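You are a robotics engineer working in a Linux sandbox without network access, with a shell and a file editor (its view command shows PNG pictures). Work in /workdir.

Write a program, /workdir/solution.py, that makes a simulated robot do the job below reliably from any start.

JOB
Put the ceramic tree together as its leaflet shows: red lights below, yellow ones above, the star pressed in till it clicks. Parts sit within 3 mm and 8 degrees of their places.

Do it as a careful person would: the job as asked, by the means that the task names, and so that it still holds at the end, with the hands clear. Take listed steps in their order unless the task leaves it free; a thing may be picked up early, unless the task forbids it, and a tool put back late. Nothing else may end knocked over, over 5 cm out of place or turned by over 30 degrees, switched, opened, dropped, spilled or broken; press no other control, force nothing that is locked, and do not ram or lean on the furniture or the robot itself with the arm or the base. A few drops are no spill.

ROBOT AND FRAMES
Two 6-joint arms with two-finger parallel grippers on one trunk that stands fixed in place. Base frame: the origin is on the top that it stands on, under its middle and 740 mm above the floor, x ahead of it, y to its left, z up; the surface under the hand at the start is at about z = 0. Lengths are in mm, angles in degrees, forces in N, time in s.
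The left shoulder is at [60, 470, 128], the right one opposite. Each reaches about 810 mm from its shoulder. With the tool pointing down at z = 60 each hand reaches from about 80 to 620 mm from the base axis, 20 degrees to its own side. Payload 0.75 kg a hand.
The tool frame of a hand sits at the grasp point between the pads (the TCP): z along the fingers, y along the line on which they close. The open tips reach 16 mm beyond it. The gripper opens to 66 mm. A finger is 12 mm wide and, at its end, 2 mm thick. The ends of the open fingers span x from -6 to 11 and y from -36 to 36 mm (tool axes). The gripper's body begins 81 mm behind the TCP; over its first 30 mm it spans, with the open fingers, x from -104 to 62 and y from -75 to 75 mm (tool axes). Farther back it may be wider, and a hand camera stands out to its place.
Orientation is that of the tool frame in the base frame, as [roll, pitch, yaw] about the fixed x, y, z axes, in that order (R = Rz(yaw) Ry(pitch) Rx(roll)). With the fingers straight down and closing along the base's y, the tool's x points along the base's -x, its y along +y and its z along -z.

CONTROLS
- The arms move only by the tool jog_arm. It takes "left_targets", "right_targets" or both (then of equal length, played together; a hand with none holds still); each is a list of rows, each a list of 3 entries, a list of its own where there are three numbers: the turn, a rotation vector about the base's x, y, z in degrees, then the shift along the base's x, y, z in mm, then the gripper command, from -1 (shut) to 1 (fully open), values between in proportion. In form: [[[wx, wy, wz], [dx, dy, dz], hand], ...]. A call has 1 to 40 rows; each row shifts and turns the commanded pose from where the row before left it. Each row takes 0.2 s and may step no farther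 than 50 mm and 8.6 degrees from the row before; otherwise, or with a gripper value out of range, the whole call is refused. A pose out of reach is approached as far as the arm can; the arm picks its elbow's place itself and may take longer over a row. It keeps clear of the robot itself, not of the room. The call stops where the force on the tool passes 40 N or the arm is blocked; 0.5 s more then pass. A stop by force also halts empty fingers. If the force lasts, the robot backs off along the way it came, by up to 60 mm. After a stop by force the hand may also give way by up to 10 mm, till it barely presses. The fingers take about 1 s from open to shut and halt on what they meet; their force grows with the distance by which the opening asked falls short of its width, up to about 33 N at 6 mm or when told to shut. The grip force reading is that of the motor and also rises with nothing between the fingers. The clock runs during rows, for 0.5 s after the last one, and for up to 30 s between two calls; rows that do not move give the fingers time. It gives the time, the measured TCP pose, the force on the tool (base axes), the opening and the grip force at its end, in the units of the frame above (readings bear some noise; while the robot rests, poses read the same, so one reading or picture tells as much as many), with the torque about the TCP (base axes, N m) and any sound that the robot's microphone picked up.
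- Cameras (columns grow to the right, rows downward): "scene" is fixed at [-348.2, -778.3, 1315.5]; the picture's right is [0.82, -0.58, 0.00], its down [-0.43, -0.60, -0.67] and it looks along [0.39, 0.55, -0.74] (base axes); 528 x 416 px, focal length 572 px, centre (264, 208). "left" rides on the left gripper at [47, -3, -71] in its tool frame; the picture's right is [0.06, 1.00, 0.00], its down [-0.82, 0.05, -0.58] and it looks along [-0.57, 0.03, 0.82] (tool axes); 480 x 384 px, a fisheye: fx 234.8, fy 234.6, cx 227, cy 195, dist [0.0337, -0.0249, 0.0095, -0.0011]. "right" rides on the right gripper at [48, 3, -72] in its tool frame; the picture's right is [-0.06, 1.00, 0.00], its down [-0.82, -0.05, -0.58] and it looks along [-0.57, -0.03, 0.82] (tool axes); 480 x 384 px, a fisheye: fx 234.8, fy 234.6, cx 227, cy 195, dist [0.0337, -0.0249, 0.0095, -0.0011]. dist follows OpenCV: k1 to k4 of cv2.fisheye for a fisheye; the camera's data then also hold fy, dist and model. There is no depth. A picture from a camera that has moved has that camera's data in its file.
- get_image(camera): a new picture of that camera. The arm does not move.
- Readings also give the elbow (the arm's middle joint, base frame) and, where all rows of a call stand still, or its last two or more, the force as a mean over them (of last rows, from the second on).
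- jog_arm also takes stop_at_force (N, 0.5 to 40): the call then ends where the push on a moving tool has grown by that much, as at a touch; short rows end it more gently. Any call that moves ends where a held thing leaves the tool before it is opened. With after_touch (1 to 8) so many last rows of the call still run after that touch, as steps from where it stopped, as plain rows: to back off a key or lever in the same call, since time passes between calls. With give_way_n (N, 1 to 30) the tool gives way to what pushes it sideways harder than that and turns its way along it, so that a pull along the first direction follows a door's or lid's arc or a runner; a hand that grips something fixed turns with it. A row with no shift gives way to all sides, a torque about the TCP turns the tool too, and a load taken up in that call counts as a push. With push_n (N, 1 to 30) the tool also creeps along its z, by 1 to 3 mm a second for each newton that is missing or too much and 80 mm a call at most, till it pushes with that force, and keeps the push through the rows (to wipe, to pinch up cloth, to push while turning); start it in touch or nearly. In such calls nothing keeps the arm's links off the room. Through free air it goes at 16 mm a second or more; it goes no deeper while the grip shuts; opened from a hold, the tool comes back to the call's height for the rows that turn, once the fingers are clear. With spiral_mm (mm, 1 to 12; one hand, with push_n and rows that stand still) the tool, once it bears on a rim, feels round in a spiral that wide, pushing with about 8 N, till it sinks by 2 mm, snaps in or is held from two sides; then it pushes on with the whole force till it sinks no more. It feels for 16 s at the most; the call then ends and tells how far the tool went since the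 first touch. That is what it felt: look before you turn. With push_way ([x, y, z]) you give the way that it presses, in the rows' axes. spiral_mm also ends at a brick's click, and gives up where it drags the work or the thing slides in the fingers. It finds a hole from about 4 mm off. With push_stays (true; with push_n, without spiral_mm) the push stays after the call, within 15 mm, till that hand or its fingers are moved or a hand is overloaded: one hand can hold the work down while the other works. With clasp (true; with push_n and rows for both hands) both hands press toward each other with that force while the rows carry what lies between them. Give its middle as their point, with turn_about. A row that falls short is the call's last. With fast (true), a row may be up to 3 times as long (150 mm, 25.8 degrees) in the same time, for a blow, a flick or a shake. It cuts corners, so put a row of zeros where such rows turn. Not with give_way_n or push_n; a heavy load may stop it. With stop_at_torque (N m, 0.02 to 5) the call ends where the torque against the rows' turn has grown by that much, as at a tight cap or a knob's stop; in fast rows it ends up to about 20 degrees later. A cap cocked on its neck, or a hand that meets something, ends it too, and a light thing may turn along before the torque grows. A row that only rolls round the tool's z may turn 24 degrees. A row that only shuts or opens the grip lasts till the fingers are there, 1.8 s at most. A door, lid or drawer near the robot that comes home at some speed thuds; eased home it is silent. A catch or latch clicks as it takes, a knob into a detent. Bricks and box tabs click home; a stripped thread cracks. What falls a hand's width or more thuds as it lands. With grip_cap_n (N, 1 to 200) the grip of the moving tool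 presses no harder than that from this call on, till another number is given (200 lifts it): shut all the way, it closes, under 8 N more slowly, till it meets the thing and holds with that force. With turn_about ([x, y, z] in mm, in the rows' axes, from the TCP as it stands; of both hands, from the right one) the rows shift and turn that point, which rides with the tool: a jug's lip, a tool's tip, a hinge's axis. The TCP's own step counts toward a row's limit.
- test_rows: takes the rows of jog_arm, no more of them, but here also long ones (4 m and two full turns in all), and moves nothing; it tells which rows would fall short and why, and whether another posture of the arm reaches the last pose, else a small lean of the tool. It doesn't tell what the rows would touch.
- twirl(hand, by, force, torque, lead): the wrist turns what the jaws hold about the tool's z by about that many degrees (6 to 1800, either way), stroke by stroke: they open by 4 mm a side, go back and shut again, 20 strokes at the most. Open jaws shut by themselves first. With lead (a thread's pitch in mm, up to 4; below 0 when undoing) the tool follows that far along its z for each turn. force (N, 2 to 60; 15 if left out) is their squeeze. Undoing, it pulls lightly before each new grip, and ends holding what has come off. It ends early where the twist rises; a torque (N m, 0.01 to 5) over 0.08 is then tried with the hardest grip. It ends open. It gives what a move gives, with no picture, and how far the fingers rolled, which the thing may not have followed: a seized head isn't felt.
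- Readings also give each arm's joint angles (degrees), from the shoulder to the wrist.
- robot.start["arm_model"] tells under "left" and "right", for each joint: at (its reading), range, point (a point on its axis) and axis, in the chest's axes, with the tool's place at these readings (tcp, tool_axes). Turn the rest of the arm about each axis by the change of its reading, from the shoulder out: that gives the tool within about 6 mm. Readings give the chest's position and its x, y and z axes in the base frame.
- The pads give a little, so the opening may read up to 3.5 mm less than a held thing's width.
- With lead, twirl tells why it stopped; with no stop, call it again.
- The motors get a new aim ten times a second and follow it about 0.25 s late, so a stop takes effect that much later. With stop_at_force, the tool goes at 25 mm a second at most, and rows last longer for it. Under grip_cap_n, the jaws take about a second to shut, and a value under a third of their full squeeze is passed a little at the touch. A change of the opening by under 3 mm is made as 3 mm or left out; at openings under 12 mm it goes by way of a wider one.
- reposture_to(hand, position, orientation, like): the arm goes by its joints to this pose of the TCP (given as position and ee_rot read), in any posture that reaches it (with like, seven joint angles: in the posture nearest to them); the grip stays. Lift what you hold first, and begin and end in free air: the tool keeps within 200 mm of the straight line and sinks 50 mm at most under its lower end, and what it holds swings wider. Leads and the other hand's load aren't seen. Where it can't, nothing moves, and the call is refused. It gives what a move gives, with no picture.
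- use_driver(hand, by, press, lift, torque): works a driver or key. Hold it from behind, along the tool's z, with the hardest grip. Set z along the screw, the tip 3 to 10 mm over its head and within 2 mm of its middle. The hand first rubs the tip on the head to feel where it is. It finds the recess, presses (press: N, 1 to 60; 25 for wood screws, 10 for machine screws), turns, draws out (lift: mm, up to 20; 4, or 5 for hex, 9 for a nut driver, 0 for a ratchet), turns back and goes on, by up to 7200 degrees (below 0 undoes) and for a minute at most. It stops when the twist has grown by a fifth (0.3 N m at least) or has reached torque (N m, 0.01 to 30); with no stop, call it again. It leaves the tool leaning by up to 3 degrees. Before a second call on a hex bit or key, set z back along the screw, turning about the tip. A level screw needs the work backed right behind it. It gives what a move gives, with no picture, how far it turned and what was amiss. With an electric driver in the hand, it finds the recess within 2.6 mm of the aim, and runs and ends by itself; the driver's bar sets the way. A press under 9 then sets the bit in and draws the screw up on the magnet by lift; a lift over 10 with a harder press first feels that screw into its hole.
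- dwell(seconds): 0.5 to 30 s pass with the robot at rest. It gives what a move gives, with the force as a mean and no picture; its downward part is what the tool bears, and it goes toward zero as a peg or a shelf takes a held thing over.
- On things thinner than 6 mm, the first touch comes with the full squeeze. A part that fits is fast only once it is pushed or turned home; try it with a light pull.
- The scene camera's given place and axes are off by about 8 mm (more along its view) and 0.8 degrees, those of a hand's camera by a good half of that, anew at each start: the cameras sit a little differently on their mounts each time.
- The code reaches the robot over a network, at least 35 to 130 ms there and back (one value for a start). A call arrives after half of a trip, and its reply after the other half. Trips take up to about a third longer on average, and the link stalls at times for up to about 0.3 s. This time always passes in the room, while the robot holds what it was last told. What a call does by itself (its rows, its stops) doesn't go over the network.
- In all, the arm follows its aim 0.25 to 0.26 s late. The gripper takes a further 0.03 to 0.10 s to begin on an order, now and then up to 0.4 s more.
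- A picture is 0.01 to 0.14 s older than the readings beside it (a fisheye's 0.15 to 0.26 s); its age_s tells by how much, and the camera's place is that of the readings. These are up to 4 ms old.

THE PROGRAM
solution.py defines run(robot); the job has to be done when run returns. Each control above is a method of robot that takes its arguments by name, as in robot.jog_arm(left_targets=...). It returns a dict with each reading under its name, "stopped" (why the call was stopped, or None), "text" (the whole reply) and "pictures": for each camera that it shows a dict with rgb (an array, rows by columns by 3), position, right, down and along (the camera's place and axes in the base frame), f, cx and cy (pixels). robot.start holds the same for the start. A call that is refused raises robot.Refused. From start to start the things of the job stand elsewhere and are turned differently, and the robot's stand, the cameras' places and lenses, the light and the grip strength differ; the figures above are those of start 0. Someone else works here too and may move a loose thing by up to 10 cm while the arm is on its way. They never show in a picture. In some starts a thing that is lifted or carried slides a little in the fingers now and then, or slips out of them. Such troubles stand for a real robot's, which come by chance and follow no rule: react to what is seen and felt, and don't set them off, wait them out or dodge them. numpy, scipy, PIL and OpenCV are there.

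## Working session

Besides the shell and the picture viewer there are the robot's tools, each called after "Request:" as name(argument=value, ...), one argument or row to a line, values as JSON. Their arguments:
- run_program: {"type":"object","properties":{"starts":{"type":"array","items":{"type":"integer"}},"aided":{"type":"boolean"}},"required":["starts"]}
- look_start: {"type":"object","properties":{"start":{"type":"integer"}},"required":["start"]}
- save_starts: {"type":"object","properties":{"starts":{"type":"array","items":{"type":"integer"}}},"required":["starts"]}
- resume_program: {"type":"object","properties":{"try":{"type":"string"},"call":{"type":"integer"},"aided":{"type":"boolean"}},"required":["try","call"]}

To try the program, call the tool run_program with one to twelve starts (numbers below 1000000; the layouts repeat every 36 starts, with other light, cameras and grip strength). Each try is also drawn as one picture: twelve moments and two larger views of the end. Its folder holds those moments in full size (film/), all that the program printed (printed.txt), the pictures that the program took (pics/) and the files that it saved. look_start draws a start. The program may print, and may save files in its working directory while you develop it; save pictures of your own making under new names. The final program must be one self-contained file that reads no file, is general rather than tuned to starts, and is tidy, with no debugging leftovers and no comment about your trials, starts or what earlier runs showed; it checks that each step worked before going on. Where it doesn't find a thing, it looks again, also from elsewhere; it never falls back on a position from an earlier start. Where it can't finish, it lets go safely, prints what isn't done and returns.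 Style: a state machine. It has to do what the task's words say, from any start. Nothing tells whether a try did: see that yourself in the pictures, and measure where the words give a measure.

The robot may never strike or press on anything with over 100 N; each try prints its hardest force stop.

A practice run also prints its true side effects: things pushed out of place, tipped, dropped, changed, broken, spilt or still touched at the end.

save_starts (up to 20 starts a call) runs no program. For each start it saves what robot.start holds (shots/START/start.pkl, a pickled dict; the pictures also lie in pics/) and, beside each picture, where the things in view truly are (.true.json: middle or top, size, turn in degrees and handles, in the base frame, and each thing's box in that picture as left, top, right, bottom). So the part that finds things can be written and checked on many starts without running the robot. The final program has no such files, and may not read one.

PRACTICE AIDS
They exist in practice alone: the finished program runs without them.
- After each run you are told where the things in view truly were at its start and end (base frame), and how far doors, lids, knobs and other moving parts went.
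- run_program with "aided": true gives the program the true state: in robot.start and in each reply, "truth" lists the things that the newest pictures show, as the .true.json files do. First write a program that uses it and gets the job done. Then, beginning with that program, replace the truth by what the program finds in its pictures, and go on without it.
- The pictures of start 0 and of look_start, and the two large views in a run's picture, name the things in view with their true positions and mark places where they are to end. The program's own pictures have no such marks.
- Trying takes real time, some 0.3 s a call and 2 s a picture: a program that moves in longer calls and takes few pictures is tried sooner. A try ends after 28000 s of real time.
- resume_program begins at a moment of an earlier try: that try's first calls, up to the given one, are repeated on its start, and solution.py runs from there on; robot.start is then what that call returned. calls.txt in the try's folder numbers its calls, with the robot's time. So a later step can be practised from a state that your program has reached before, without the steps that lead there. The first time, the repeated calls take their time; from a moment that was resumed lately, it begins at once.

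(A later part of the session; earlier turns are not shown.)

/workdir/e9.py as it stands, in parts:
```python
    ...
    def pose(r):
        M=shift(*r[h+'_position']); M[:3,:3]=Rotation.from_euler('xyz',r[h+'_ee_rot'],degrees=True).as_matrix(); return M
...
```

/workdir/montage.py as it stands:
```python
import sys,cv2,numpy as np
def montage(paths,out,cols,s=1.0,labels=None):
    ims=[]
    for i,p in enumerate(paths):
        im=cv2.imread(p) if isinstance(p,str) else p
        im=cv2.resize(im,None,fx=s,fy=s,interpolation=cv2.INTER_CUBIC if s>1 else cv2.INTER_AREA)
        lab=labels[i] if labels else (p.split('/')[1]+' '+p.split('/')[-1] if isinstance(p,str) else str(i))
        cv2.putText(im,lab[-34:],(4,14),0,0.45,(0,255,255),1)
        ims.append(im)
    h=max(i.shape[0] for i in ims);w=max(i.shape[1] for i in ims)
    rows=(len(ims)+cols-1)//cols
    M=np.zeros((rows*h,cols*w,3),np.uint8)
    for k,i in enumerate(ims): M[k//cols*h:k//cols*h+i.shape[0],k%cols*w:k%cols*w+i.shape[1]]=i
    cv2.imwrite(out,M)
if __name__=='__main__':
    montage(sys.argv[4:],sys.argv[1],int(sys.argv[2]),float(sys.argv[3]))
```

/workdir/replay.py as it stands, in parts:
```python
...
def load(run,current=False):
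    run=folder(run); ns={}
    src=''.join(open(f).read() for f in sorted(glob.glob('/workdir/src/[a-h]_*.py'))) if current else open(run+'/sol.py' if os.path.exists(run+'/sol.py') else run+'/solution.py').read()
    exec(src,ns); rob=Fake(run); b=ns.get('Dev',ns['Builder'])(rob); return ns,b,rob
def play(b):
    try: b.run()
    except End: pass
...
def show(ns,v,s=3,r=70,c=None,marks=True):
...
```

Request:
run_program(
  starts=[0,1,2,4,5,33],
  aided=true,
)

```text
start 0: the program ran to its end; ended at 1960 s after 961 calls; force stops 0; side effects: none; picture: runs/019_start0/film.png
truly, at the start (base frame, mm): tree base middle [267.0, 178.0, 26.0], turned -175.0 degrees; large tree tier middle [236.0, 376.0, 33.0], turned 165.0 degrees; red peg light middle [445.0, -100.0, 19.0], turned -40.0 degrees; red peg light middle [415.0, 118.0, 19.0], turned 44.0 degrees; red peg light middle [453.0, 125.0, 19.0], turned -145.0 degrees; red peg light middle [360.0, -64.0, 19.0], turned 163.0 degrees; medium tree tier middle [487.0, 23.0, 31.0], turned -89.0 degrees; yellow peg light middle [198.0, 6.0, 19.0], turned 15.0 degrees; yellow peg light middle [369.0, 158.0, 19.0], turned 91.0 degrees; yellow peg light middle [354.0, -98.0, 19.0], turned -176.0 degrees; yellow peg light middle [384.0, 18.0, 19.0], turned 27.0 degrees; small tree tier middle [487.0, 228.0, 30.0], turned 27.0 degrees; star middle [223.0, -173.0, 6.0], turned -113.0 degrees; peg block middle [290.0, -25.0, 8.0], turned -90.0 degrees; long brown ray middle [379.0, -266.0, 14.0], turned 90.0 degrees; long brown ray middle [286.0, -266.0, 14.0], turned 88.0 degrees
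truly, at the end (base frame, mm): tree base middle [268.0, 176.0, 26.0], turned -175.0 degrees; large tree tier middle [269.0, 175.0, 69.0], turned -175.0 degrees; red peg light middle [276.0, 97.0, 72.0], turned -21.0 degrees; red peg light middle [262.0, 254.0, 72.0], turned -12.0 degrees; red peg light middle [190.0, 169.0, 72.0], turned -56.0 degrees; red peg light middle [348.0, 182.0, 72.0], turned 66.0 degrees; medium tree tier middle [270.0, 175.0, 117.0], turned -175.0 degrees; yellow peg light middle [303.0, 215.0, 122.0], turned -171.0 degrees; yellow peg light middle [236.0, 134.0, 122.0], turned 162.0 degrees; yellow peg light middle [229.0, 208.0, 122.0], turned 169.0 degrees; yellow peg light middle [310.0, 140.0, 122.0], turned 132.0 degrees; small tree tier middle [270.0, 174.0, 162.0], turned 5.0 degrees; star middle [270.0, 174.0, 211.0], turned -175.0 degrees; clock back middle [365.0, -530.0, 28.0], turned -90.0 degrees; short teal ray middle [332.0, -280.0, 14.0], turned 88.0 degrees; long brown ray middle [286.0, -266.0, 14.0], turned 88.0 degrees
red light: the stem missed the socket
yellow light: the stem missed the socket
yellow light: the stem missed the socket
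yellow light: the stem missed the socket
star: the star is no longer where it was
the star has not clicked
star: cannot make out the large tier
the star has not clicked
star: cannot make out the large tier
the star has not clicked
star: cannot make out the large tier
the star has not clicked
star: cannot make out the large tier
the star has not clicked
star: cannot make out the large tier
the star has not clicked
star: cannot make out the large tier
the star has not clicked
star: cannot make out the large tier
the star has not clicked
star: cannot make out the large tier
the star has not clicked
star: cannot make out the large tier
the star has not clicked
star: cannot make out the large tier
the star has not clicked
star: cannot make out the large tier
the star has not clicked
star: cannot make out the large tier
The tree is put together.

start 1: the program ran to its end; ended at 1401 s after 793 calls; force stops 3, the hardest at 40 N; side effects: none; picture: runs/019_start1/film.png
truly, at the start (base frame, mm): tree base middle [211.0, 205.0, 26.0], turned -63.0 degrees; large tree tier middle [284.0, 463.0, 33.0], turned 115.0 degrees; red peg light middle [221.0, 39.0, 19.0], turned 14.0 degrees; red peg light middle [222.0, -32.0, 19.0], turned -149.0 degrees; red peg light middle [511.0, 194.0, 19.0], turned -45.0 degrees; red peg light middle [301.0, -159.0, 19.0], turned -166.0 degrees; medium tree tier middle [436.0, 23.0, 31.0], turned -8.0 degrees; yellow peg light middle [171.0, 27.0, 19.0], turned -13.0 degrees; yellow peg light middle [330.0, 134.0, 19.0], turned 48.0 degrees; yellow peg light middle [444.0, 154.0, 19.0], turned 66.0 degrees; yellow peg light middle [368.0, 144.0, 19.0], turned 156.0 degrees; small tree tier middle [424.0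, 243.0, 30.0], turned -48.0 degrees; star middle [168.0, -167.0, 6.0], turned -1.0 degrees; peg block middle [290.0, -25.0, 8.0], turned -90.0 degrees; long brown ray middle [379.0, -266.0, 14.0], turned 90.0 degrees; long brown ray middle [285.0, -266.0, 14.0], turned 88.0 degrees
truly, at the end (base frame, mm): tree base middle [212.0, 203.0, 26.0], turned -63.0 degrees; large tree tier middle [213.0, 203.0, 69.0], turned 117.0 degrees; red peg light middle [176.0, 272.0, 72.0], turned -78.0 degrees; red peg light middle [283.0, 239.0, 72.0], turned -74.0 degrees; red peg light middle [249.0, 133.0, 72.0], turned 42.0 degrees; medium tree tier middle [213.0, 202.0, 117.0], turned 27.0 degrees; yellow peg light middle [162.0, 218.0, 122.0], turned 148.0 degrees; yellow peg light middle [228.0, 252.0, 122.0], turned 134.0 degrees; yellow peg light middle [197.0, 152.0, 122.0], turned 115.0 degrees; yellow peg light middle [263.0, 186.0, 122.0], turned 122.0 degrees; small tree tier middle [213.0, 201.0, 162.0], turned -63.0 degrees; star middle [213.0, 201.0, 211.0], turned -152.0 degrees; clock back middle [365.0, -530.0, 28.0], turned -90.0 degrees; short teal ray middle [332.0, -280.0, 14.0], turned 88.0 degrees; long brown ray middle [285.0, -266.0, 14.0], turned 88.0 degrees; long brown ray middle [379.0, -266.0, 14.0], turned 90.0 degrees
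yellow light: the yellow light is no longer where it was
star: the stem missed the socket
star: the stem missed the socket
star: the stem missed the socket
star: the stem missed the socket
star: the stem missed the socket
the star has not clicked
star: cannot make out the large tier
star: the left arm stopped: stopped in row 2 (left hand): the force on the tool passed its limit at 40 N (the readings are from after the stop); the commanded pose is now the measured one
the star has not clicked
star: cannot make out the large tier
star: the left arm stopped: stopped in row 1 (left hand): the force on the tool passed its limit at 40 N (the readings are from after the stop); the commanded pose is now the measured one
the star has not clicked
star: cannot make out the large tier
the star has not clicked
star: cannot make out the large tier
star: the left arm stopped: stopped in row 2 (left hand): the force on the tool passed its limit at 40 N (the readings are from after the stop); the commanded pose is now the measured one
the star has not clicked
star: cannot make out the large tier
The tree is put together.

start 2: the program ran to its end; ended at 925 s after 534 calls; force stops 8, the hardest at 49 N; side effects: none; picture: runs/019_start2/film.png
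truly, at the start (base frame, mm): tree base middle [314.0, 270.0, 26.0], turned -89.0 degrees; large tree tier middle [449.0, 541.0, 33.0], turned -18.0 degrees; red peg light middle [382.0, 115.0, 19.0], turned 107.0 degrees; red peg light middle [209.0, -141.0, 19.0], turned -157.0 degrees; red peg light middle [203.0, 231.0, 19.0], turned -174.0 degrees; medium tree tier middle [499.0, 149.0, 31.0], turned -91.0 degrees; yellow peg light middle [375.0, -3.0, 19.0], turned 147.0 degrees; yellow peg light middle [213.0, -47.0, 19.0], turned 173.0 degrees; yellow peg light middle [299.0, 385.0, 19.0], turned -10.0 degrees; yellow peg light middle [214.0, 81.0, 19.0], turned 46.0 degrees; small tree tier middle [476.0, 329.0, 30.0], turned -76.0 degrees; star middle [486.0, 15.0, 6.0], turned -49.0 degrees; peg block middle [290.0, 25.0, 8.0], turned -90.0 degrees; long brown ray middle [285.0, -216.0, 14.0], turned 88.0 degrees; short teal ray middle [332.0, -230.0, 14.0], turned 88.0 degrees; long brown ray middle [379.0, -216.0, 14.0], turned 90.0 degrees
truly, at the end (base frame, mm): tree base middle [311.0, 269.0, 26.0], turned -86.0 degrees; large tree tier middle [313.0, 235.0, 71.0], turned -85.0 degrees; red peg light middle [392.0, 237.0, 73.0], turned 122.0 degrees; red peg light middle [235.0, 225.0, 73.0], turned 122.0 degrees; red peg light middle [308.0, 301.0, 111.0], turned 23.0 degrees; red peg light middle [299.0, 160.0, 6.0], turned 79.0 degrees; medium tree tier middle [499.0, 149.0, 31.0], turned -91.0 degrees; yellow peg light middle [375.0, -3.0, 19.0], turned 147.0 degrees; yellow peg light middle [213.0, -47.0, 19.0], turned 173.0 degrees; yellow peg light middle [299.0, 385.0, 19.0], turned -10.0 degrees; yellow peg light middle [214.0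, 81.0, 19.0], turned 46.0 degrees; small tree tier middle [476.0, 329.0, 30.0], turned -76.0 degrees; star middle [486.0, 15.0, 6.0], turned -49.0 degrees; clock back middle [365.0, -480.0, 28.0], turned -90.0 degrees; clock dial middle [445.0, -715.0, 7.0], turned -115.0 degrees; short teal ray middle [332.0, -230.0, 14.0], turned 88.0 degrees
red light: the stem missed the socket
red light: the stem missed the socket
red light: the stem missed the socket
red light: the stem missed the socket
red light: the stem missed the socket
red light: the stem missed the socket
red light: the stem missed the socket
red light: the stem missed the socket
red light: the stem missed the socket
red light: the stem missed the socket
red light: the stem missed the socket
red light: the stem missed the socket
red light: it has not stayed in its socket
red light: the left arm stopped: stopped in row 2 (left hand): the force on the tool passed its limit at 46 N (the readings are from after the stop); the commanded pose is now the measured one
red light: the left arm stopped: stopped in row 2 (left hand): the force on the tool passed its limit at 40 N (the readings are from after the stop); the commanded pose is now the measured one
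red light: the left arm stopped: stopped in row 2 (left hand): the force on the tool passed its limit at 43 N (the readings are from after the stop); the commanded pose is now the measured one
red light: the red light is no longer where it was
red light: the left arm stopped: stopped in row 2 (left hand): the force on the tool passed its limit at 49 N (the readings are from after the stop); the commanded pose is now the measured one
red light: the left arm stopped: stopped in row 2 (left hand): the force on the tool passed its limit at 44 N (the readings are from after the stop); the commanded pose is now the measured one
red light: the red light is no longer where it was
red light: the left arm stopped: stopped in row 2 (left hand): the force on the tool passed its limit at 49 N (the readings are from after the stop); the commanded pose is now the measured one
red light: the left arm stopped: stopped in row 2 (left hand): the force on the tool passed its limit at 42 N (the readings are from after the stop); the commanded pose is now the measured one
red light: the red light is no longer where it was
red light: the left arm stopped: stopped in row 2 (left hand): the force on the tool passed its limit at 42 N (the readings are from after the stop); the commanded pose is now the measured one
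red light: the red light is no longer where it was
Not in place: red light, medium tier, yellow light, yellow light, yellow light, yellow light, small tier, star.

start 4: the program ran to its end; ended at 1363 s after 830 calls; force stops 10, the hardest at 40 N; side effects: none; picture: runs/019_start4/film.png
truly, at the start (base frame, mm): tree base middle [191.0, 209.0, 26.0], turned -17.0 degrees; large tree tier middle [274.0, 418.0, 33.0], turned -86.0 degrees; red peg light middle [393.0, 131.0, 19.0], turned 60.0 degrees; red peg light middle [333.0, 104.0, 19.0], turned -134.0 degrees; red peg light middle [173.0, 15.0, 19.0], turned 135.0 degrees; red peg light middle [489.0, 92.0, 19.0], turned 118.0 degrees; medium tree tier middle [377.0, 4.0, 31.0], turned -103.0 degrees; yellow peg light middle [487.0, 223.0, 19.0], turned -156.0 degrees; yellow peg light middle [115.0, -19.0, 19.0], turned -90.0 degrees; yellow peg light middle [328.0, -193.0, 19.0], turned -14.0 degrees; yellow peg light middle [325.0, -129.0, 19.0], turned -70.0 degrees; small tree tier middle [378.0, 228.0, 30.0], turned -20.0 degrees; star middle [439.0, -151.0, 6.0], turned -4.0 degrees; peg block middle [240.0, -75.0, 8.0], turned -90.0 degrees; tree leaflet middle [624.0, 130.0, 133.0], turned -90.0 degrees; long brown ray middle [329.0, -316.0, 14.0], turned 90.0 degrees
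truly, at the end (base frame, mm): large tree tier middle [192.0, 206.0, 69.0], turned -107.0 degrees; red peg light middle [267.0, 183.0, 72.0], turned 21.0 degrees; red peg light middle [310.0, 347.0, 6.0], turned 66.0 degrees; red peg light middle [117.0, 230.0, 72.0], turned 122.0 degrees; red peg light middle [169.0, 131.0, 72.0], turned -154.0 degrees; medium tree tier middle [192.0, 205.0, 117.0], turned -107.0 degrees; yellow peg light middle [217.0, 159.0, 122.0], turned -60.0 degrees; yellow peg light middle [168.0, 253.0, 122.0], turned -165.0 degrees; yellow peg light middle [239.0, 231.0, 122.0], turned -97.0 degrees; yellow peg light middle [146.0, 181.0, 122.0], turned 57.0 degrees; small tree tier middle [192.0, 205.0, 162.0], turned -107.0 degrees; star middle [192.0, 205.0, 211.0], turned -154.0 degrees; clock back middle [316.0, -580.0, 28.0], turned -90.0 degrees; short teal ray middle [282.0, -330.0, 14.0], turned 88.0 degrees; long brown ray middle [329.0, -316.0, 14.0], turned 90.0 degrees; short teal ray middle [376.0, -330.0, 14.0], turned 90.0 degrees
red light: the stem missed the socket
red light: the red light is no longer where it was
red light: the red light is no longer where it was
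red light: the red light is no longer where it was
red light: the red light is no longer where it was
the star has not clicked
star: cannot make out the large tier
star: the left arm stopped: stopped in row 2 (left hand): the force on the tool passed its limit at 40 N (the readings are from after the stop); the commanded pose is now the measured one
star: the left arm stopped: stopped in row 2 (left hand): the force on the tool passed its limit at 40 N (the readings are from after the stop); the commanded pose is now the measured one
the star has not clicked
star: cannot make out the large tier
star: the left arm stopped: stopped in row 2 (left hand): the force on the tool passed its limit at 40 N (the readings are from after the stop); the commanded pose is now the measured one
star: the left arm stopped: stopped in row 2 (left hand): the force on the tool passed its limit at 40 N (the readings are from after the stop); the commanded pose is now the measured one
star: the left arm stopped: stopped in row 2 (left hand): the force on the tool passed its limit at 40 N (the readings are from after the stop); the commanded pose is now the measured one
the star has not clicked
star: cannot make out the large tier
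star: the left arm stopped: stopped in row 2 (left hand): the force on the tool passed its limit at 40 N (the readings are from after the stop); the commanded pose is now the measured one
star: the left arm stopped: stopped in row 2 (left hand): the force on the tool passed its limit at 40 N (the readings are from after the stop); the commanded pose is now the measured one
star: the left arm stopped: stopped in row 2 (left hand): the force on the tool passed its limit at 40 N (the readings are from after the stop); the commanded pose is now the measured one
star: the left arm stopped: stopped in row 2 (left hand): the force on the tool passed its limit at 40 N (the readings are from after the stop); the commanded pose is now the measured one
star: the left arm stopped: stopped in row 2 (left hand): the force on the tool passed its limit at 40 N (the readings are from after the stop); the commanded pose is now the measured one
The tree is put together.

start 5: the program ran to its end; ended at 940 s after 460 calls; force stops 4, the hardest at 49 N; side effects: tree medium is still touched; picture: runs/019_start5/film.png
truly, at the start (base frame, mm): tree base middle [236.0, 128.0, 26.0], turned -80.0 degrees; large tree tier middle [260.0, 372.0, 33.0], turned 83.0 degrees; red peg light middle [375.0, 58.0, 19.0], turned 177.0 degrees; red peg light middle [110.0, 99.0, 19.0], turned -173.0 degrees; red peg light middle [223.0, -7.0, 19.0], turned -120.0 degrees; medium tree tier middle [329.0, -155.0, 31.0], turned -98.0 degrees; yellow peg light middle [280.0, 29.0, 19.0], turned -81.0 degrees; yellow peg light middle [119.0, 7.0, 19.0], turned -107.0 degrees; yellow peg light middle [432.0, -47.0, 19.0], turned -21.0 degrees; yellow peg light middle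 [316.0, -8.0, 19.0], turned 155.0 degrees; small tree tier middle [390.0, 202.0, 30.0], turned -73.0 degrees; star middle [377.0, 0.0, 6.0], turned 97.0 degrees; peg block middle [190.0, -125.0, 8.0], turned -90.0 degrees; long brown ray middle [373.0, -366.0, 14.0], turned 92.0 degrees; long brown ray middle [279.0, -366.0, 14.0], turned 90.0 degrees; short teal ray middle [326.0, -380.0, 14.0], turned 90.0 degrees
truly, at the end (base frame, mm): large tree tier middle [236.0, 129.0, 69.0], turned 100.0 degrees; red peg light middle [223.0, 207.0, 72.0], turned 173.0 degrees; red peg light middle [158.0, 116.0, 72.0], turned -147.0 degrees; red peg light middle [250.0, 52.0, 72.0], turned -167.0 degrees; red peg light middle [314.0, 143.0, 72.0], turned -4.0 degrees; medium tree tier middle [528.0, -242.0, 102.0], turned -178.0 degrees; yellow peg light middle [280.0, 29.0, 19.0], turned -81.0 degrees; yellow peg light middle [316.0, -8.0, 19.0], turned 155.0 degrees; small tree tier middle [390.0, 202.0, 30.0], turned -73.0 degrees; star middle [377.0, 0.0, 6.0], turned 97.0 degrees; short teal ray middle [420.0, -380.0, 14.0], turned 92.0 degrees; long brown ray middle [373.0, -366.0, 14.0], turned 92.0 degrees; short teal ray middle [326.0, -380.0, 14.0], turned 90.0 degrees; ray rest middle [300.0, -375.0, 5.0], turned -90.0 degrees; long brown ray middle [279.0, -366.0, 14.0], turned 90.0 degrees; short teal ray middle [232.0, -380.0, 14.0], turned 88.0 degrees
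medium tier: the right arm stopped: stopped in row 2 (right hand): the force on the tool passed its limit at 49 N (the readings are from after the stop); the commanded pose is now the measured one
medium tier: the right arm falls short by 9 mm
medium tier: the right arm falls short by 7 mm
medium tier: the right arm falls short by 7 mm
medium tier: the right arm falls short by 7 mm
medium tier: it came to rest 25 mm above its seat
medium tier: the right arm falls short by 7 mm
medium tier: it came to rest 25 mm above its seat
medium tier: the right arm falls short by 7 mm
medium tier: it came to rest 25 mm above its seat
medium tier: it came to rest 25 mm above its seat
medium tier: it came to rest 25 mm above its seat
medium tier: cannot make out the large tier
medium tier: the right arm stopped: stopped in row 2 (right hand): the force on the tool passed its limit at 49 N (the readings are from after the stop); the commanded pose is now the measured one
medium tier: the right arm stopped: stopped in row 2 (right hand): the force on the tool passed its limit at 49 N (the readings are from after the stop); the commanded pose is now the measured one
medium tier: the right arm stopped: stopped in row 2 (right hand): the force on the tool passed its limit at 46 N (the readings are from after the stop); the commanded pose is now the measured one
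Not in place: medium tier, yellow light, yellow light, yellow light, yellow light, small tier, star.

start 33: the program ran to its end; ended at 1863 s after 921 calls; force stops 0; side effects: none; picture: runs/019_start33/film.png
truly, at the start (base frame, mm): tree base middle [393.0, 201.0, 26.0], turned 78.0 degrees; large tree tier middle [167.0, 258.0, 33.0], turned 110.0 degrees; red peg light middle [380.0, 96.0, 19.0], turned 54.0 degrees; red peg light middle [134.0, -138.0, 19.0], turned 114.0 degrees; red peg light middle [274.0, 1.0, 6.0], turned -5.0 degrees; red peg light middle [352.0, -179.0, 19.0], turned 31.0 degrees; medium tree tier middle [377.0, -18.0, 31.0], turned 8.0 degrees; yellow peg light middle [166.0, 18.0, 19.0], turned 20.0 degrees; yellow peg light middle [284.0, 121.0, 19.0], turned -160.0 degrees; yellow peg light middle [304.0, -133.0, 19.0], turned -35.0 degrees; small tree tier middle [355.0, 359.0, 30.0], turned -65.0 degrees; star middle [448.0, -133.0, 6.0], turned -102.0 degrees; peg block middle [234.0, -122.0, 8.0], turned -95.0 degrees; tree leaflet middle [599.0, 154.0, 133.0], turned -90.0 degrees; long brown ray middle [329.0, -316.0, 14.0], turned 90.0 degrees; ray rest middle [350.0, -325.0, 5.0], turned -90.0 degrees
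truly, at the end (base frame, mm): tree base middle [394.0, 200.0, 26.0], turned 78.0 degrees; large tree tier middle [394.0, 199.0, 69.0], turned 79.0 degrees; red peg light middle [379.0, 122.0, 72.0], turned 37.0 degrees; red peg light middle [472.0, 184.0, 72.0], turned -152.0 degrees; red peg light middle [317.0, 215.0, 72.0], turned 96.0 degrees; medium tree tier middle [395.0, 199.0, 117.0], turned 79.0 degrees; yellow peg light middle [424.0, 154.0, 122.0], turned 78.0 degrees; yellow peg light middle [366.0, 243.0, 122.0], turned 86.0 degrees; yellow peg light middle [351.0, 170.0, 122.0], turned 79.0 degrees; small tree tier middle [395.0, 198.0, 162.0], turned -101.0 degrees; star middle [395.0, 198.0, 211.0], turned 79.0 degrees; clock back middle [316.0, -580.0, 28.0], turned -90.0 degrees; short teal ray middle [282.0, -330.0, 14.0], turned 88.0 degrees; long brown ray middle [329.0, -316.0, 14.0], turned 90.0 degrees; short teal ray middle [376.0, -330.0, 14.0], turned 90.0 degrees; long brown ray middle [236.0, -316.0, 14.0], turned 88.0 degrees
yellow light: the stem missed the socket
yellow light: the stem missed the socket
yellow light: cannot make out the yellow light
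star: cannot make out the small tier
star: cannot make out the small tier
star: the right arm stopped: stopped in row 8 (right hand): the held thing left the tool; the commanded pose is now the measured one
the star has slipped out of the fingers
the star has not clicked
star: cannot make out the large tier
the star has not clicked
star: cannot make out the large tier
the star has not clicked
star: cannot make out the large tier
the star has not clicked
star: cannot make out the large tier
the star has not clicked
star: cannot make out the large tier
the star has not clicked
star: cannot make out the large tier
the star has not clicked
star: cannot make out the large tier
the star has not clicked
star: cannot make out the large tier
the star has not clicked
star: cannot make out the large tier
the star has not clicked
star: cannot make out the large tier
The tree is put together.
```

```bash
cd /workdir; python3 - <<'E'
import pickle,re
for s in (0,1,4,33):
    st,log=pickle.load(open(f'runs/019_start{s}/rec.pkl','rb')); seen=set()
    for i,(n,k,r) in enumerate(log):
        t=r if isinstance(r,str) else r['text']
        for l in t.split('\n'):
            if re.match(r'(clock|left_|right_|chest|taken|left joints|right joints|stopped in)',l): continue
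            key=re.sub(r'[-\d.]+','#',l)[:60]
            if key not in seen or 'sound' in l or 'hear' in l: seen.add(key); print(s,i+1,l[:200])
E
grep -v -E 'choose|deliver|inspect' runs/019_start0/trace.txt | cut -c1-220 | sed 's/cpu [0-9.]* //' | awk 'NR<=62'
```

```text
0 539 heard: snap
1 561 heard: snap
1 604 stops so far: 1, the hardest at 40 N
4 511 heard: snap
4 554 stops so far: 1, the hardest at 40 N
33 508 heard: thud
33 562 heard: snap
  25 survey    large tier   right cost 0.0 at [297. -43. 269.] 
  43 grasp     large tier   left cost 0.0 at [230. 382. 110.] 
  63 stack     large tier   left cost 0.0 at [264. 181. 151.] 
  64 check     large tier   left cost 0.0 at [264. 181. 151.] [gap [-0.2  0.6  0.2 -0.2 -0.2  0. ]]
  79 grasp     red light    left cost 2.1 at [412. 119.  73.] 
  98 insert    red light    left cost 2.1 at [258. 253. 128.] [hole [-0.3  1. ] 0.86] [above 5.5 sunk 0.0] [above 2.6 sunk 0.0]
  99 check     red light    left cost 2.1 at [258. 253. 128.] [share 0.82] [gap [ 0. -0.  0. -0.  0.  0.]]
 114 grasp     red light    left cost 2.0 at [447. 130.  70.] 
 134 insert    red light    left cost 2.0 at [180. 170. 127.] [hole [-0.3  0.1] 0.93] [above 6.2 sunk -0.0] [above 2.5 sunk -0.0]
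 135 check     red light    left cost 2.0 at [180. 170. 127.] [share 0.69] [gap [ 0.  0.  0. -0. -0.  0.]]
 152 grasp     red light    right cost 2.3 at [ 439. -101.   73.] 
 170 insert    red light    right cost 2.3 at [269.  95. 131.] [hole [-0.1 -1.3] 0.91] [above 5.3 sunk 0.4] [above 2.1 sunk 0.5]
 171 check     red light    right cost 2.3 at [269.  95. 131.] [share 0.92] [gap [ 0. -0.  0.  0. -0.  0.]]
 190 grasp     red light    left cost 3.0 at [353. -61.  72.] 
 206 insert    red light    left cost 3.0 at [343. 185.  85.] [hole [0.9 0.1] 0.89] [above 8.2 sunk 0.1]
 207 recover   red light    left cost 3.0 at [344. 186. 115.] 
 227 insert    red light    left cost 3.0 at [344. 182. 122.] [hole [1.2 0.2] 0.90] [above 5.7 sunk 0.4] [above 1.7 sunk 1.2]
 228 check     red light    left cost 3.0 at [344. 182. 122.] [share 0.78] [gap [ 0.  0. -0.  0.  0. -0.]]
 242 grasp     medium tier  left cost 0.5 at [481.  25. 111.] 
 260 stack     medium tier  left cost 0.5 at [261. 180. 197.] 
 261 check     medium tier  left cost 0.5 at [261. 180. 197.] [gap [ 0.1  0.2  0.3  0.4 -0.3  0.1]]
 275 grasp     yellow light left cost 3.9 at [372.  15.  70.] 
 293 insert    yellow light left cost 3.9 at [311. 141. 177.] [hole [-0.2  0. ] 0.93] [above 5.2 sunk 0.2] [above 2.4 sunk -0.1]
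 294 check     yellow light left cost 3.9 at [311. 141. 177.] [share 0.81] [gap [-0.  0.  0. -0. -0.  0.]]
 309 grasp     yellow light left cost 4.2 at [191.   4.  73.] 
 327 insert    yellow light left cost 4.2 at [296. 222. 181.] [hole [0.4 0.7] 0.88] [above 6.5 sunk -0.1] [above 3.8 sunk -0.0]
 328 check     yellow light left cost 4.2 at [296. 222. 181.] [share 0.90] [gap [-0.  0.  0.  0.  0.  0.]]
 344 grasp     yellow light left cost 4.6 at [347. -95.  74.] 
 356 insert    yellow light left cost 4.6 at [220. 212. 138.] [hole [-0.9  0.2] 0.63] [above 7.8 sunk 0.3]
 357 recover   yellow light left cost 4.6 at [220. 212. 168.] 
 374 insert    yellow light left cost 4.6 at [223. 212. 177.] [hole [-0.9  0.4] 0.72] [above 7.5 sunk 0.1] [above 3.7 sunk -0.0]
 375 check     yellow light left cost 4.6 at [223. 212. 177.] [share 0.89] [gap [ 0.  0.  0.  0. -0.  0.]]
 392 grasp     yellow light left cost 11.3 at [366. 160.  73.] 
 407 insert    yellow light left cost 11.3 at [228. 136. 138.] [hole [-0.4 -1. ] 0.75] [above 7.0 sunk 5.0]
 408 recover   yellow light left cost 11.3 at [229. 137. 168.] 
 425 insert    yellow light left cost 11.3 at [229. 135. 134.] [hole [-0.4 -0. ] 0.34] [above 6.7 sunk 2.3]
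 426 recover   yellow light left cost 11.3 at [229. 136. 163.] 
 444 insert    yellow light left cost 11.3 at [230. 135. 175.] [hole [ 0.1 -0.5] 0.35] [above 7.0 sunk -0.2] [above 4.0 sunk -0.9]
 445 check     yellow light left cost 11.3 at [230. 135. 175.] [share 0.76] [gap [ 0.  0.  0.  0. -0.  0.]]
 460 grasp     small tier   left cost 0.0 at [483. 233. 105.] 
 479 stack     small tier   left cost 0.0 at [265. 181. 241.] 
 480 check     small tier   left cost 0.0 at [265. 181. 241.] [gap [ 0.8 -0.3 -1.5 -0.8 -0.4  0. ]]
 484 recover   star         left cost 2.2 at [148. -29.  96.] 
 502 grasp     star         right cost 6.0 at [ 203. -167.   62.] 
 523 insert    star         right cost 6.0 at [263. 164. 272.] [hole [ 0.  -0.2] 0.94] [above 4.6 sunk 0.5] [above 1.7 sunk 0.5]
 524 check     star         right cost 6.0 at [263. 164. 272.] [share 0.79] [gap [ 0.  0.  0.  0.  0. -0.]]
 548 press     star         left cost 6.0 at [263. 172. 283.] [star fit [-0.5 -0.4  0.2] cost 1.0] 
   -2.0 [-0.3  0.2  7.4] [2.5, -1.6, 10.2] 
   -0.5 [-0.1 -0.9  6.9] [-0.8, -0.3, 17.0] 
   1.0 [-0.1 -0.6  6.1] [0.0, -0.9, 17.3] 
   2.5 [ 0.2 -0.7  6.2] [0.5, 0.1, 20.2] 
   4.0 [ 0.2 -0.8  6.2] [0.1, -0.9, 23.2] 
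   5.5 [ 0.3 -1.   6.2] [0.3, -0.5, 24.6] 
   7.0 [ 0.5 -1.1  6.1] [-0.7, -0.2, 25.9] 
   8.5 [ 0.4 -1.1  6.1] [-0.2, -0.2, 29.3] 
   10.0 [ 0.5 -1.2  6. ] [-0.5, 0.0, 30.3] 
   11.5 [ 0.6 -1.5  6.1] [-0.2, 0.7, 33.7]
 561 review    star         left cost 6.0 at [226. 397. 245.] 
 563 recover   star         left cost 6.0 at [229. 397. 273.] 
 584 press     star         left cost 6.0 at [263. 172. 283.] [star fit [-0.   1.4 -0. ] cost 0.0] 
   -2.0 [-0.  -0.   7.3] [1.9, -1.4, 10.5] 
   -0.5 [ 0.2 -0.3  7. ] [0.3, -0.5, 16.9] 
```

```bash
cd /workdir && cat > tr.sh <<'E'
#!/bin/bash
# tr.sh run from to [pattern]
grep -v -E '^ +[0-9]+ (choose|deliver)' runs/$1/trace.txt | grep -E "^ *[0-9]+ [a-z]" | awk -v a=$2 -v b=$3 '$1>=a && $1<=b' | grep -E "${4:-.}" | sed -E 's/cpu [0-9.]* //; s/ +/ /g; s/\[gap \[[-0. ]*\]\]//; s/ light//; s/ tier//' | cut -c1-200
E
chmod +x tr.sh; ./tr.sh 019_start2 0 420 'grasp|insert|check|stack'; echo; ./tr.sh 019_start5 200 330; echo;  ./tr.sh 019_start4 0 300 'grasp|insert|check|stack'
```

```text
 43 grasp large left cost 0.1 at [438. 538. 108.] 
 63 stack large left cost 0.1 at [302. 271. 148.] 
 64 check large left cost 0.1 at [302. 271. 148.] [gap [-0. 0.2 -1. -0.1 0.4 0. ]]
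 79 grasp red left cost 1.8 at [380. 116. 71.] 
 96 insert red left cost 1.8 at [390. 274. 128.] [hole [ 0.2 -0.1] 0.91] [above 6.3 sunk -0.2] [above 2.1 sunk -0.3]
 97 check red left cost 1.8 at [390. 274. 128.] [share 0.84] 
 111 grasp red left cost 2.2 at [464. 254. 72.] 
 125 insert red left cost 2.2 at [306. 354. 89.] [hole [0.2 0.2] 0.93] [above 11.9 sunk 1.3]
 144 insert red left cost 2.2 at [306. 354. 90.] [hole [0.2 0.2] 0.94] [above 8.7 sunk 1.3]
 157 insert red left cost 2.2 at [304. 355. 83.] [hole [0.2 0.3] 1.00] [above 9.2 sunk 0.2]
 170 insert red left cost 2.2 at [303. 356. 83.] [hole [0.2 0.3] 0.92] [above 10.2 sunk 3.7]
 184 insert red left cost 2.2 at [305. 357. 81.] [hole [0.1 0.2] 0.94] [above 5.4 sunk 6.9]
 200 insert red left cost 2.2 at [303. 356. 77.] [hole [0.2 0.3] 0.97] [above 2.3 sunk 0.3] [above -5.8 sunk 3.6]
 214 insert red left cost 2.2 at [302. 348. 90.] [hole [-0.1 0.7] 0.98] [above 9.4 sunk 0.1]
 229 insert red left cost 2.2 at [303. 359. 83.] [hole [0.2 0.2] 0.96] [above 6.6 sunk 6.9]
 244 insert red left cost 2.2 at [303. 356. 79.] [hole [0.2 0.3] 0.89] [above 7.8 sunk 0.0] [above 5.2 sunk 1.1]
 262 insert red left cost 2.2 at [301. 358. 83.] [hole [0.2 0.3] 0.95] [above 9.5 sunk 7.9]
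 279 insert red left cost 2.2 at [303. 357. 77.] [hole [0.1 0.2] 0.93] [above 6.6 sunk -0.5] [above 1.3 sunk 3.4]
 298 insert red left cost 2.2 at [301. 356. 123.] [hole [0.2 0.2] 0.98] [above 6.7 sunk -0.1] [above -0.4 sunk 1.4]
 299 check red left cost 2.2 at [301. 356. 123.] [share 0.75] 
 316 grasp red left cost 2.2 at [ 205. -140. 71.] 
 328 insert red left cost 2.2 at [228. 269. 88.] [hole [-1.2 0.2] 0.76] [above 10.0 sunk 0.7]
 353 insert red left cost 2.2 at [226. 271. 122.] [hole [-0.2 0.1] 1.01] [above 5.5 sunk 0.2] [above 2.2 sunk 2.6]
 354 check red left cost 2.2 at [226. 271. 122.] [share 0.77] 
 369 grasp red left cost 3.4 at [191. 231. 72.] 
 388 insert red left cost 3.4 at [313. 188. 136.] [hole [-0.2 -0.2] 0.96] [above 7.6 sunk -0.1] [above 3.9 sunk -0.2]
 400 check red left cost 3.4 at [355. 260. 142.] [share 0.00]
 415 grasp red left cost 74.1 at [300. 172. 36.] 

 205 insert red right cost 10.1 at [251. 49. 127.] [hole [-0.1 -1.3] 0.94] [above 6.5 sunk 0.5] [above 1.8 sunk 1.0]
 206 check red right cost 10.1 at [251. 49. 127.] [share 0.91] 
 208 inspect medium right cost 0.6 at [ 289. -233. 97.] 
 220 grasp medium right cost 0.6 at [ 330. -153. 107.] 
 229 stack medium right cost 0.6 at [233. 123. 195.] 
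 230 recover medium right cost 0.6 at [233. 125. 228.] 
 247 stack medium right cost 0.6 at [239. 123. 179.] 
 248 recover medium right cost 0.6 at [237. 123. 178.] 
 265 stack medium right cost 0.6 at [238. 125. 179.] 
 266 recover medium right cost 0.6 at [239. 125. 190.] 
 283 stack medium right cost 0.6 at [239. 125. 179.] 
 284 recover medium right cost 0.6 at [238. 125. 188.] 
 301 stack medium right cost 0.6 at [239. 124. 179.] 
 302 recover medium right cost 0.6 at [240. 124. 187.] 
 318 stack medium right cost 0.6 at [238. 126. 193.] 
 319 recover medium right cost 0.6 at [237. 127. 222.] 

 42 grasp large left cost 0.0 at [276. 418. 111.] 
 60 stack large left cost 0.0 at [194. 207. 148.] 
 61 check large left cost 0.0 at [194. 207. 148.] [gap [ 0.2 -0.1 -1.2 -0.3 -0.3 0. ]]
 75 grasp red left cost 2.1 at [394. 130. 73.] 
 93 insert red left cost 2.1 at [268. 185. 128.] [hole [-0. -0.1] 0.77] [above 4.3 sunk -0.5] [above 3.1 sunk -0.4]
 94 check red left cost 2.1 at [268. 185. 128.] [share 0.87] 
 108 grasp red left cost 2.2 at [333. 104. 73.] 
 126 insert red left cost 2.2 at [213. 288. 129.] [hole [-0. 0.1] 0.74] [above 7.5 sunk 0.0] [above 4.7 sunk -0.2]
 127 check red left cost 2.2 at [213. 288. 129.] [share 0.87] 
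 141 grasp red left cost 2.0 at [176. 15. 70.] 
 153 insert red left cost 2.0 at [118. 229. 88.] [hole [-0.8 0.3] 0.83] [above 6.6 sunk 3.4]
 171 insert red left cost 2.0 at [119. 232. 127.] [hole [-1.1 0.2] 0.85] [above 6.2 sunk 0.2] [above 3.7 sunk 0.2]
 172 check red left cost 2.0 at [119. 232. 127.] [share 0.84] 
 211 grasp red left cost 4.6 at [483. 96. 72.] 
 228 insert red left cost 4.6 at [166. 128. 133.] [hole [-0.4 -1.2] 0.77] [above 6.6 sunk 0.2] [above 2.3 sunk 0.2]
 229 check red left cost 4.6 at [166. 128. 133.] [share 0.88] 
 244 grasp medium left cost 0.1 at [378. 3. 103.] 
 262 stack medium left cost 0.1 at [191. 205. 197.] 
 263 check medium left cost 0.1 at [191. 205. 197.] [gap [-0.6 -0.7 0.8 -0.4 0. 0.1]]
 279 grasp yellow left cost 5.3 at [120. -20. 70.] 
 297 insert yellow left cost 5.3 at [167. 252. 175.] [hole [-0.2 0.7] 0.83] [above 6.3 sunk -0.3] [above 1.8 sunk -0.3]
 298 check yellow left cost 5.3 at [167. 252. 175.] [share 0.89] 
```

View /workdir/runs/019_start5/film.png

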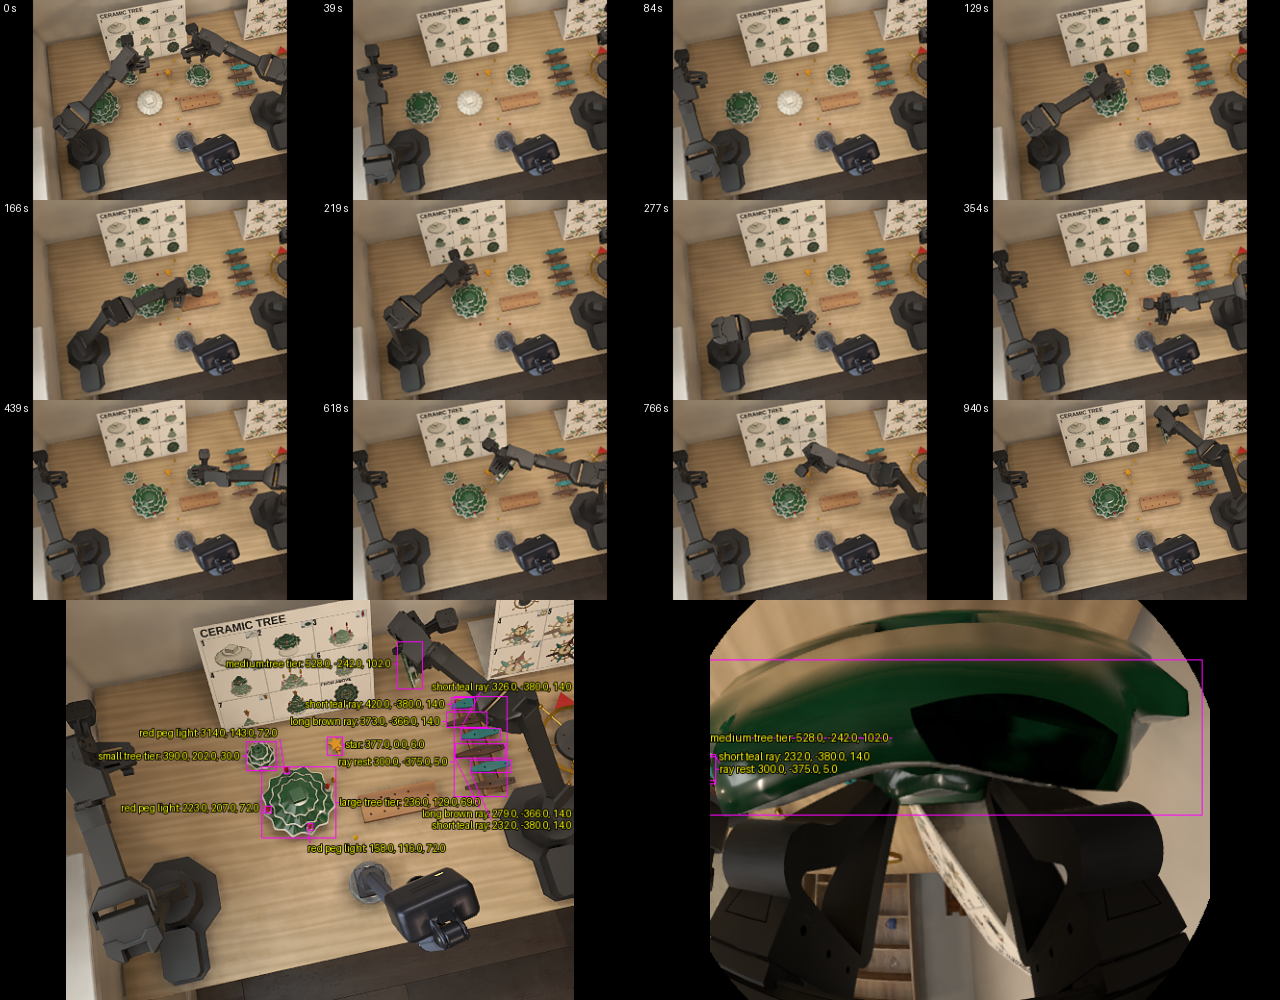

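```bash
cd /workdir && cat > r3.py <<'E'
from replay import *
import io,contextlib
def views(run,last):
    ns,b,rob=load(run); rob.stop=last; V=[]; old=b.look
    def look(*a,**k):
        load=b.arm.load; before=load and load.in_hand
        v=old(*a,**k); v.call=rob.i; v.truth=rob.truth; v.step=b.step; v.load=load and load.shape; v.before=before; v.in_hand=load and load.in_hand
        v.parts=[(p.shape,p.pose.copy(),p.mounted) for p in b.room.parts if p.in_hand is None]; v.by=sys._getframe(1).f_code.co_name; V.append(v); return v
    b.look=look
    with contextlib.redirect_stdout(io.StringIO()): play(b)
    return ns,b,rob,V
NAMES={'base':'tree base','large tier':'large tree tier','medium tier':'medium tree tier','small tier':'small tree tier','red light':'red peg light','yellow light':'yellow peg light','star':'star'}
def line(ns,v):
    carry,length,lean=ns['carry'],ns['length'],ns['lean']; T=v.tool; s=f'{v.call} {v.by[:6]} {v.arm.side[0]} tilt {180-lean(T):.0f} op {v.opening}'
    if v.load:
        P=T@v.in_hand; c=carry(P,[0,0,v.load.height/2]); ts=[t for t in v.truth or [] if t['name']==NAMES[v.load.name]]
        s+=f' tip {v.in_hand[:3,3].round(1)} d {(v.in_hand-v.before)[:3,3].round(1)} lean {lean(P):.1f}'
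        if ts: t=min(ts,key=lambda t:length(np.array(t['centre'])-c)); s+=f" true {t['tilt']} err {(c-t['centre']).round(1)}"
    return s
if __name__=='__main__':
    a,c=map(int,sys.argv[2:4]); ns,b,rob,V=views(sys.argv[1],c); S=[v for v in V if a<=v.call<=c]
    for v in S: print(line(ns,v))
    r=int(sys.argv[4]) if len(sys.argv)>4 else 0; S=S[:12]
    montage([show(ns,v,1 if r==0 else 3 if r<70 else 2,r,(227,int(sys.argv[5]) if len(sys.argv)>5 else 180)) for v in S],'tmp/a.png',3 if r==0 else 4,1,[f'{v.call} {v.by}' for v in S])
E
python3 r3.py 019_start5 208 250
```

```text
208 locate r tilt 12 op 65.9
210 grasp r tilt 30 op 65.9
220 grasp r tilt 30 op 33.2 tip [31.3 -0.3 58.6] d [-0.2 -0.2  0.1] lean 0.8 true 0 err [3.6 3.4 0.4]
222 locate r tilt 12 op 33.2 tip [31.3 -0.3 58.6] d [0. 0. 0.] lean 42.5 true 42 err [ 3.2  3.  -0.8]
224 stack r tilt 29 op 33.4 tip [31.3 -0.3 58.6] d [0. 0. 0.] lean 2.0 true 56 err [ -2.7  24.6 -10.5]
232 locate r tilt 15 op 33.4 tip [31.3 -0.3 58.6] d [0. 0. 0.] lean 15.1 true 76 err [ -2.4  21.3 -19. ]
235 locate r tilt 15 op 33.4 tip [31.3 -0.3 58.6] d [0. 0. 0.] lean 15.2 true 76 err [ 16.1  15.6 -20. ]
237 locate r tilt 11 op 33.4 tip [31.3 -0.3 58.6] d [0. 0. 0.] lean 41.4 true 102 err [ -3.7  10.4 -26.7]
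239 stack r tilt 30 op 33.4 tip [31.3 -0.3 58.6] d [0. 0. 0.] lean 0.5 true 61 err [ -2.4  25.8 -14.2]
250 locate r tilt 12 op 33.4 tip [31.3 -0.3 58.6] d [0. 0. 0.] lean 18.1 true 82 err [ -2.9  21.5 -21.2]
```

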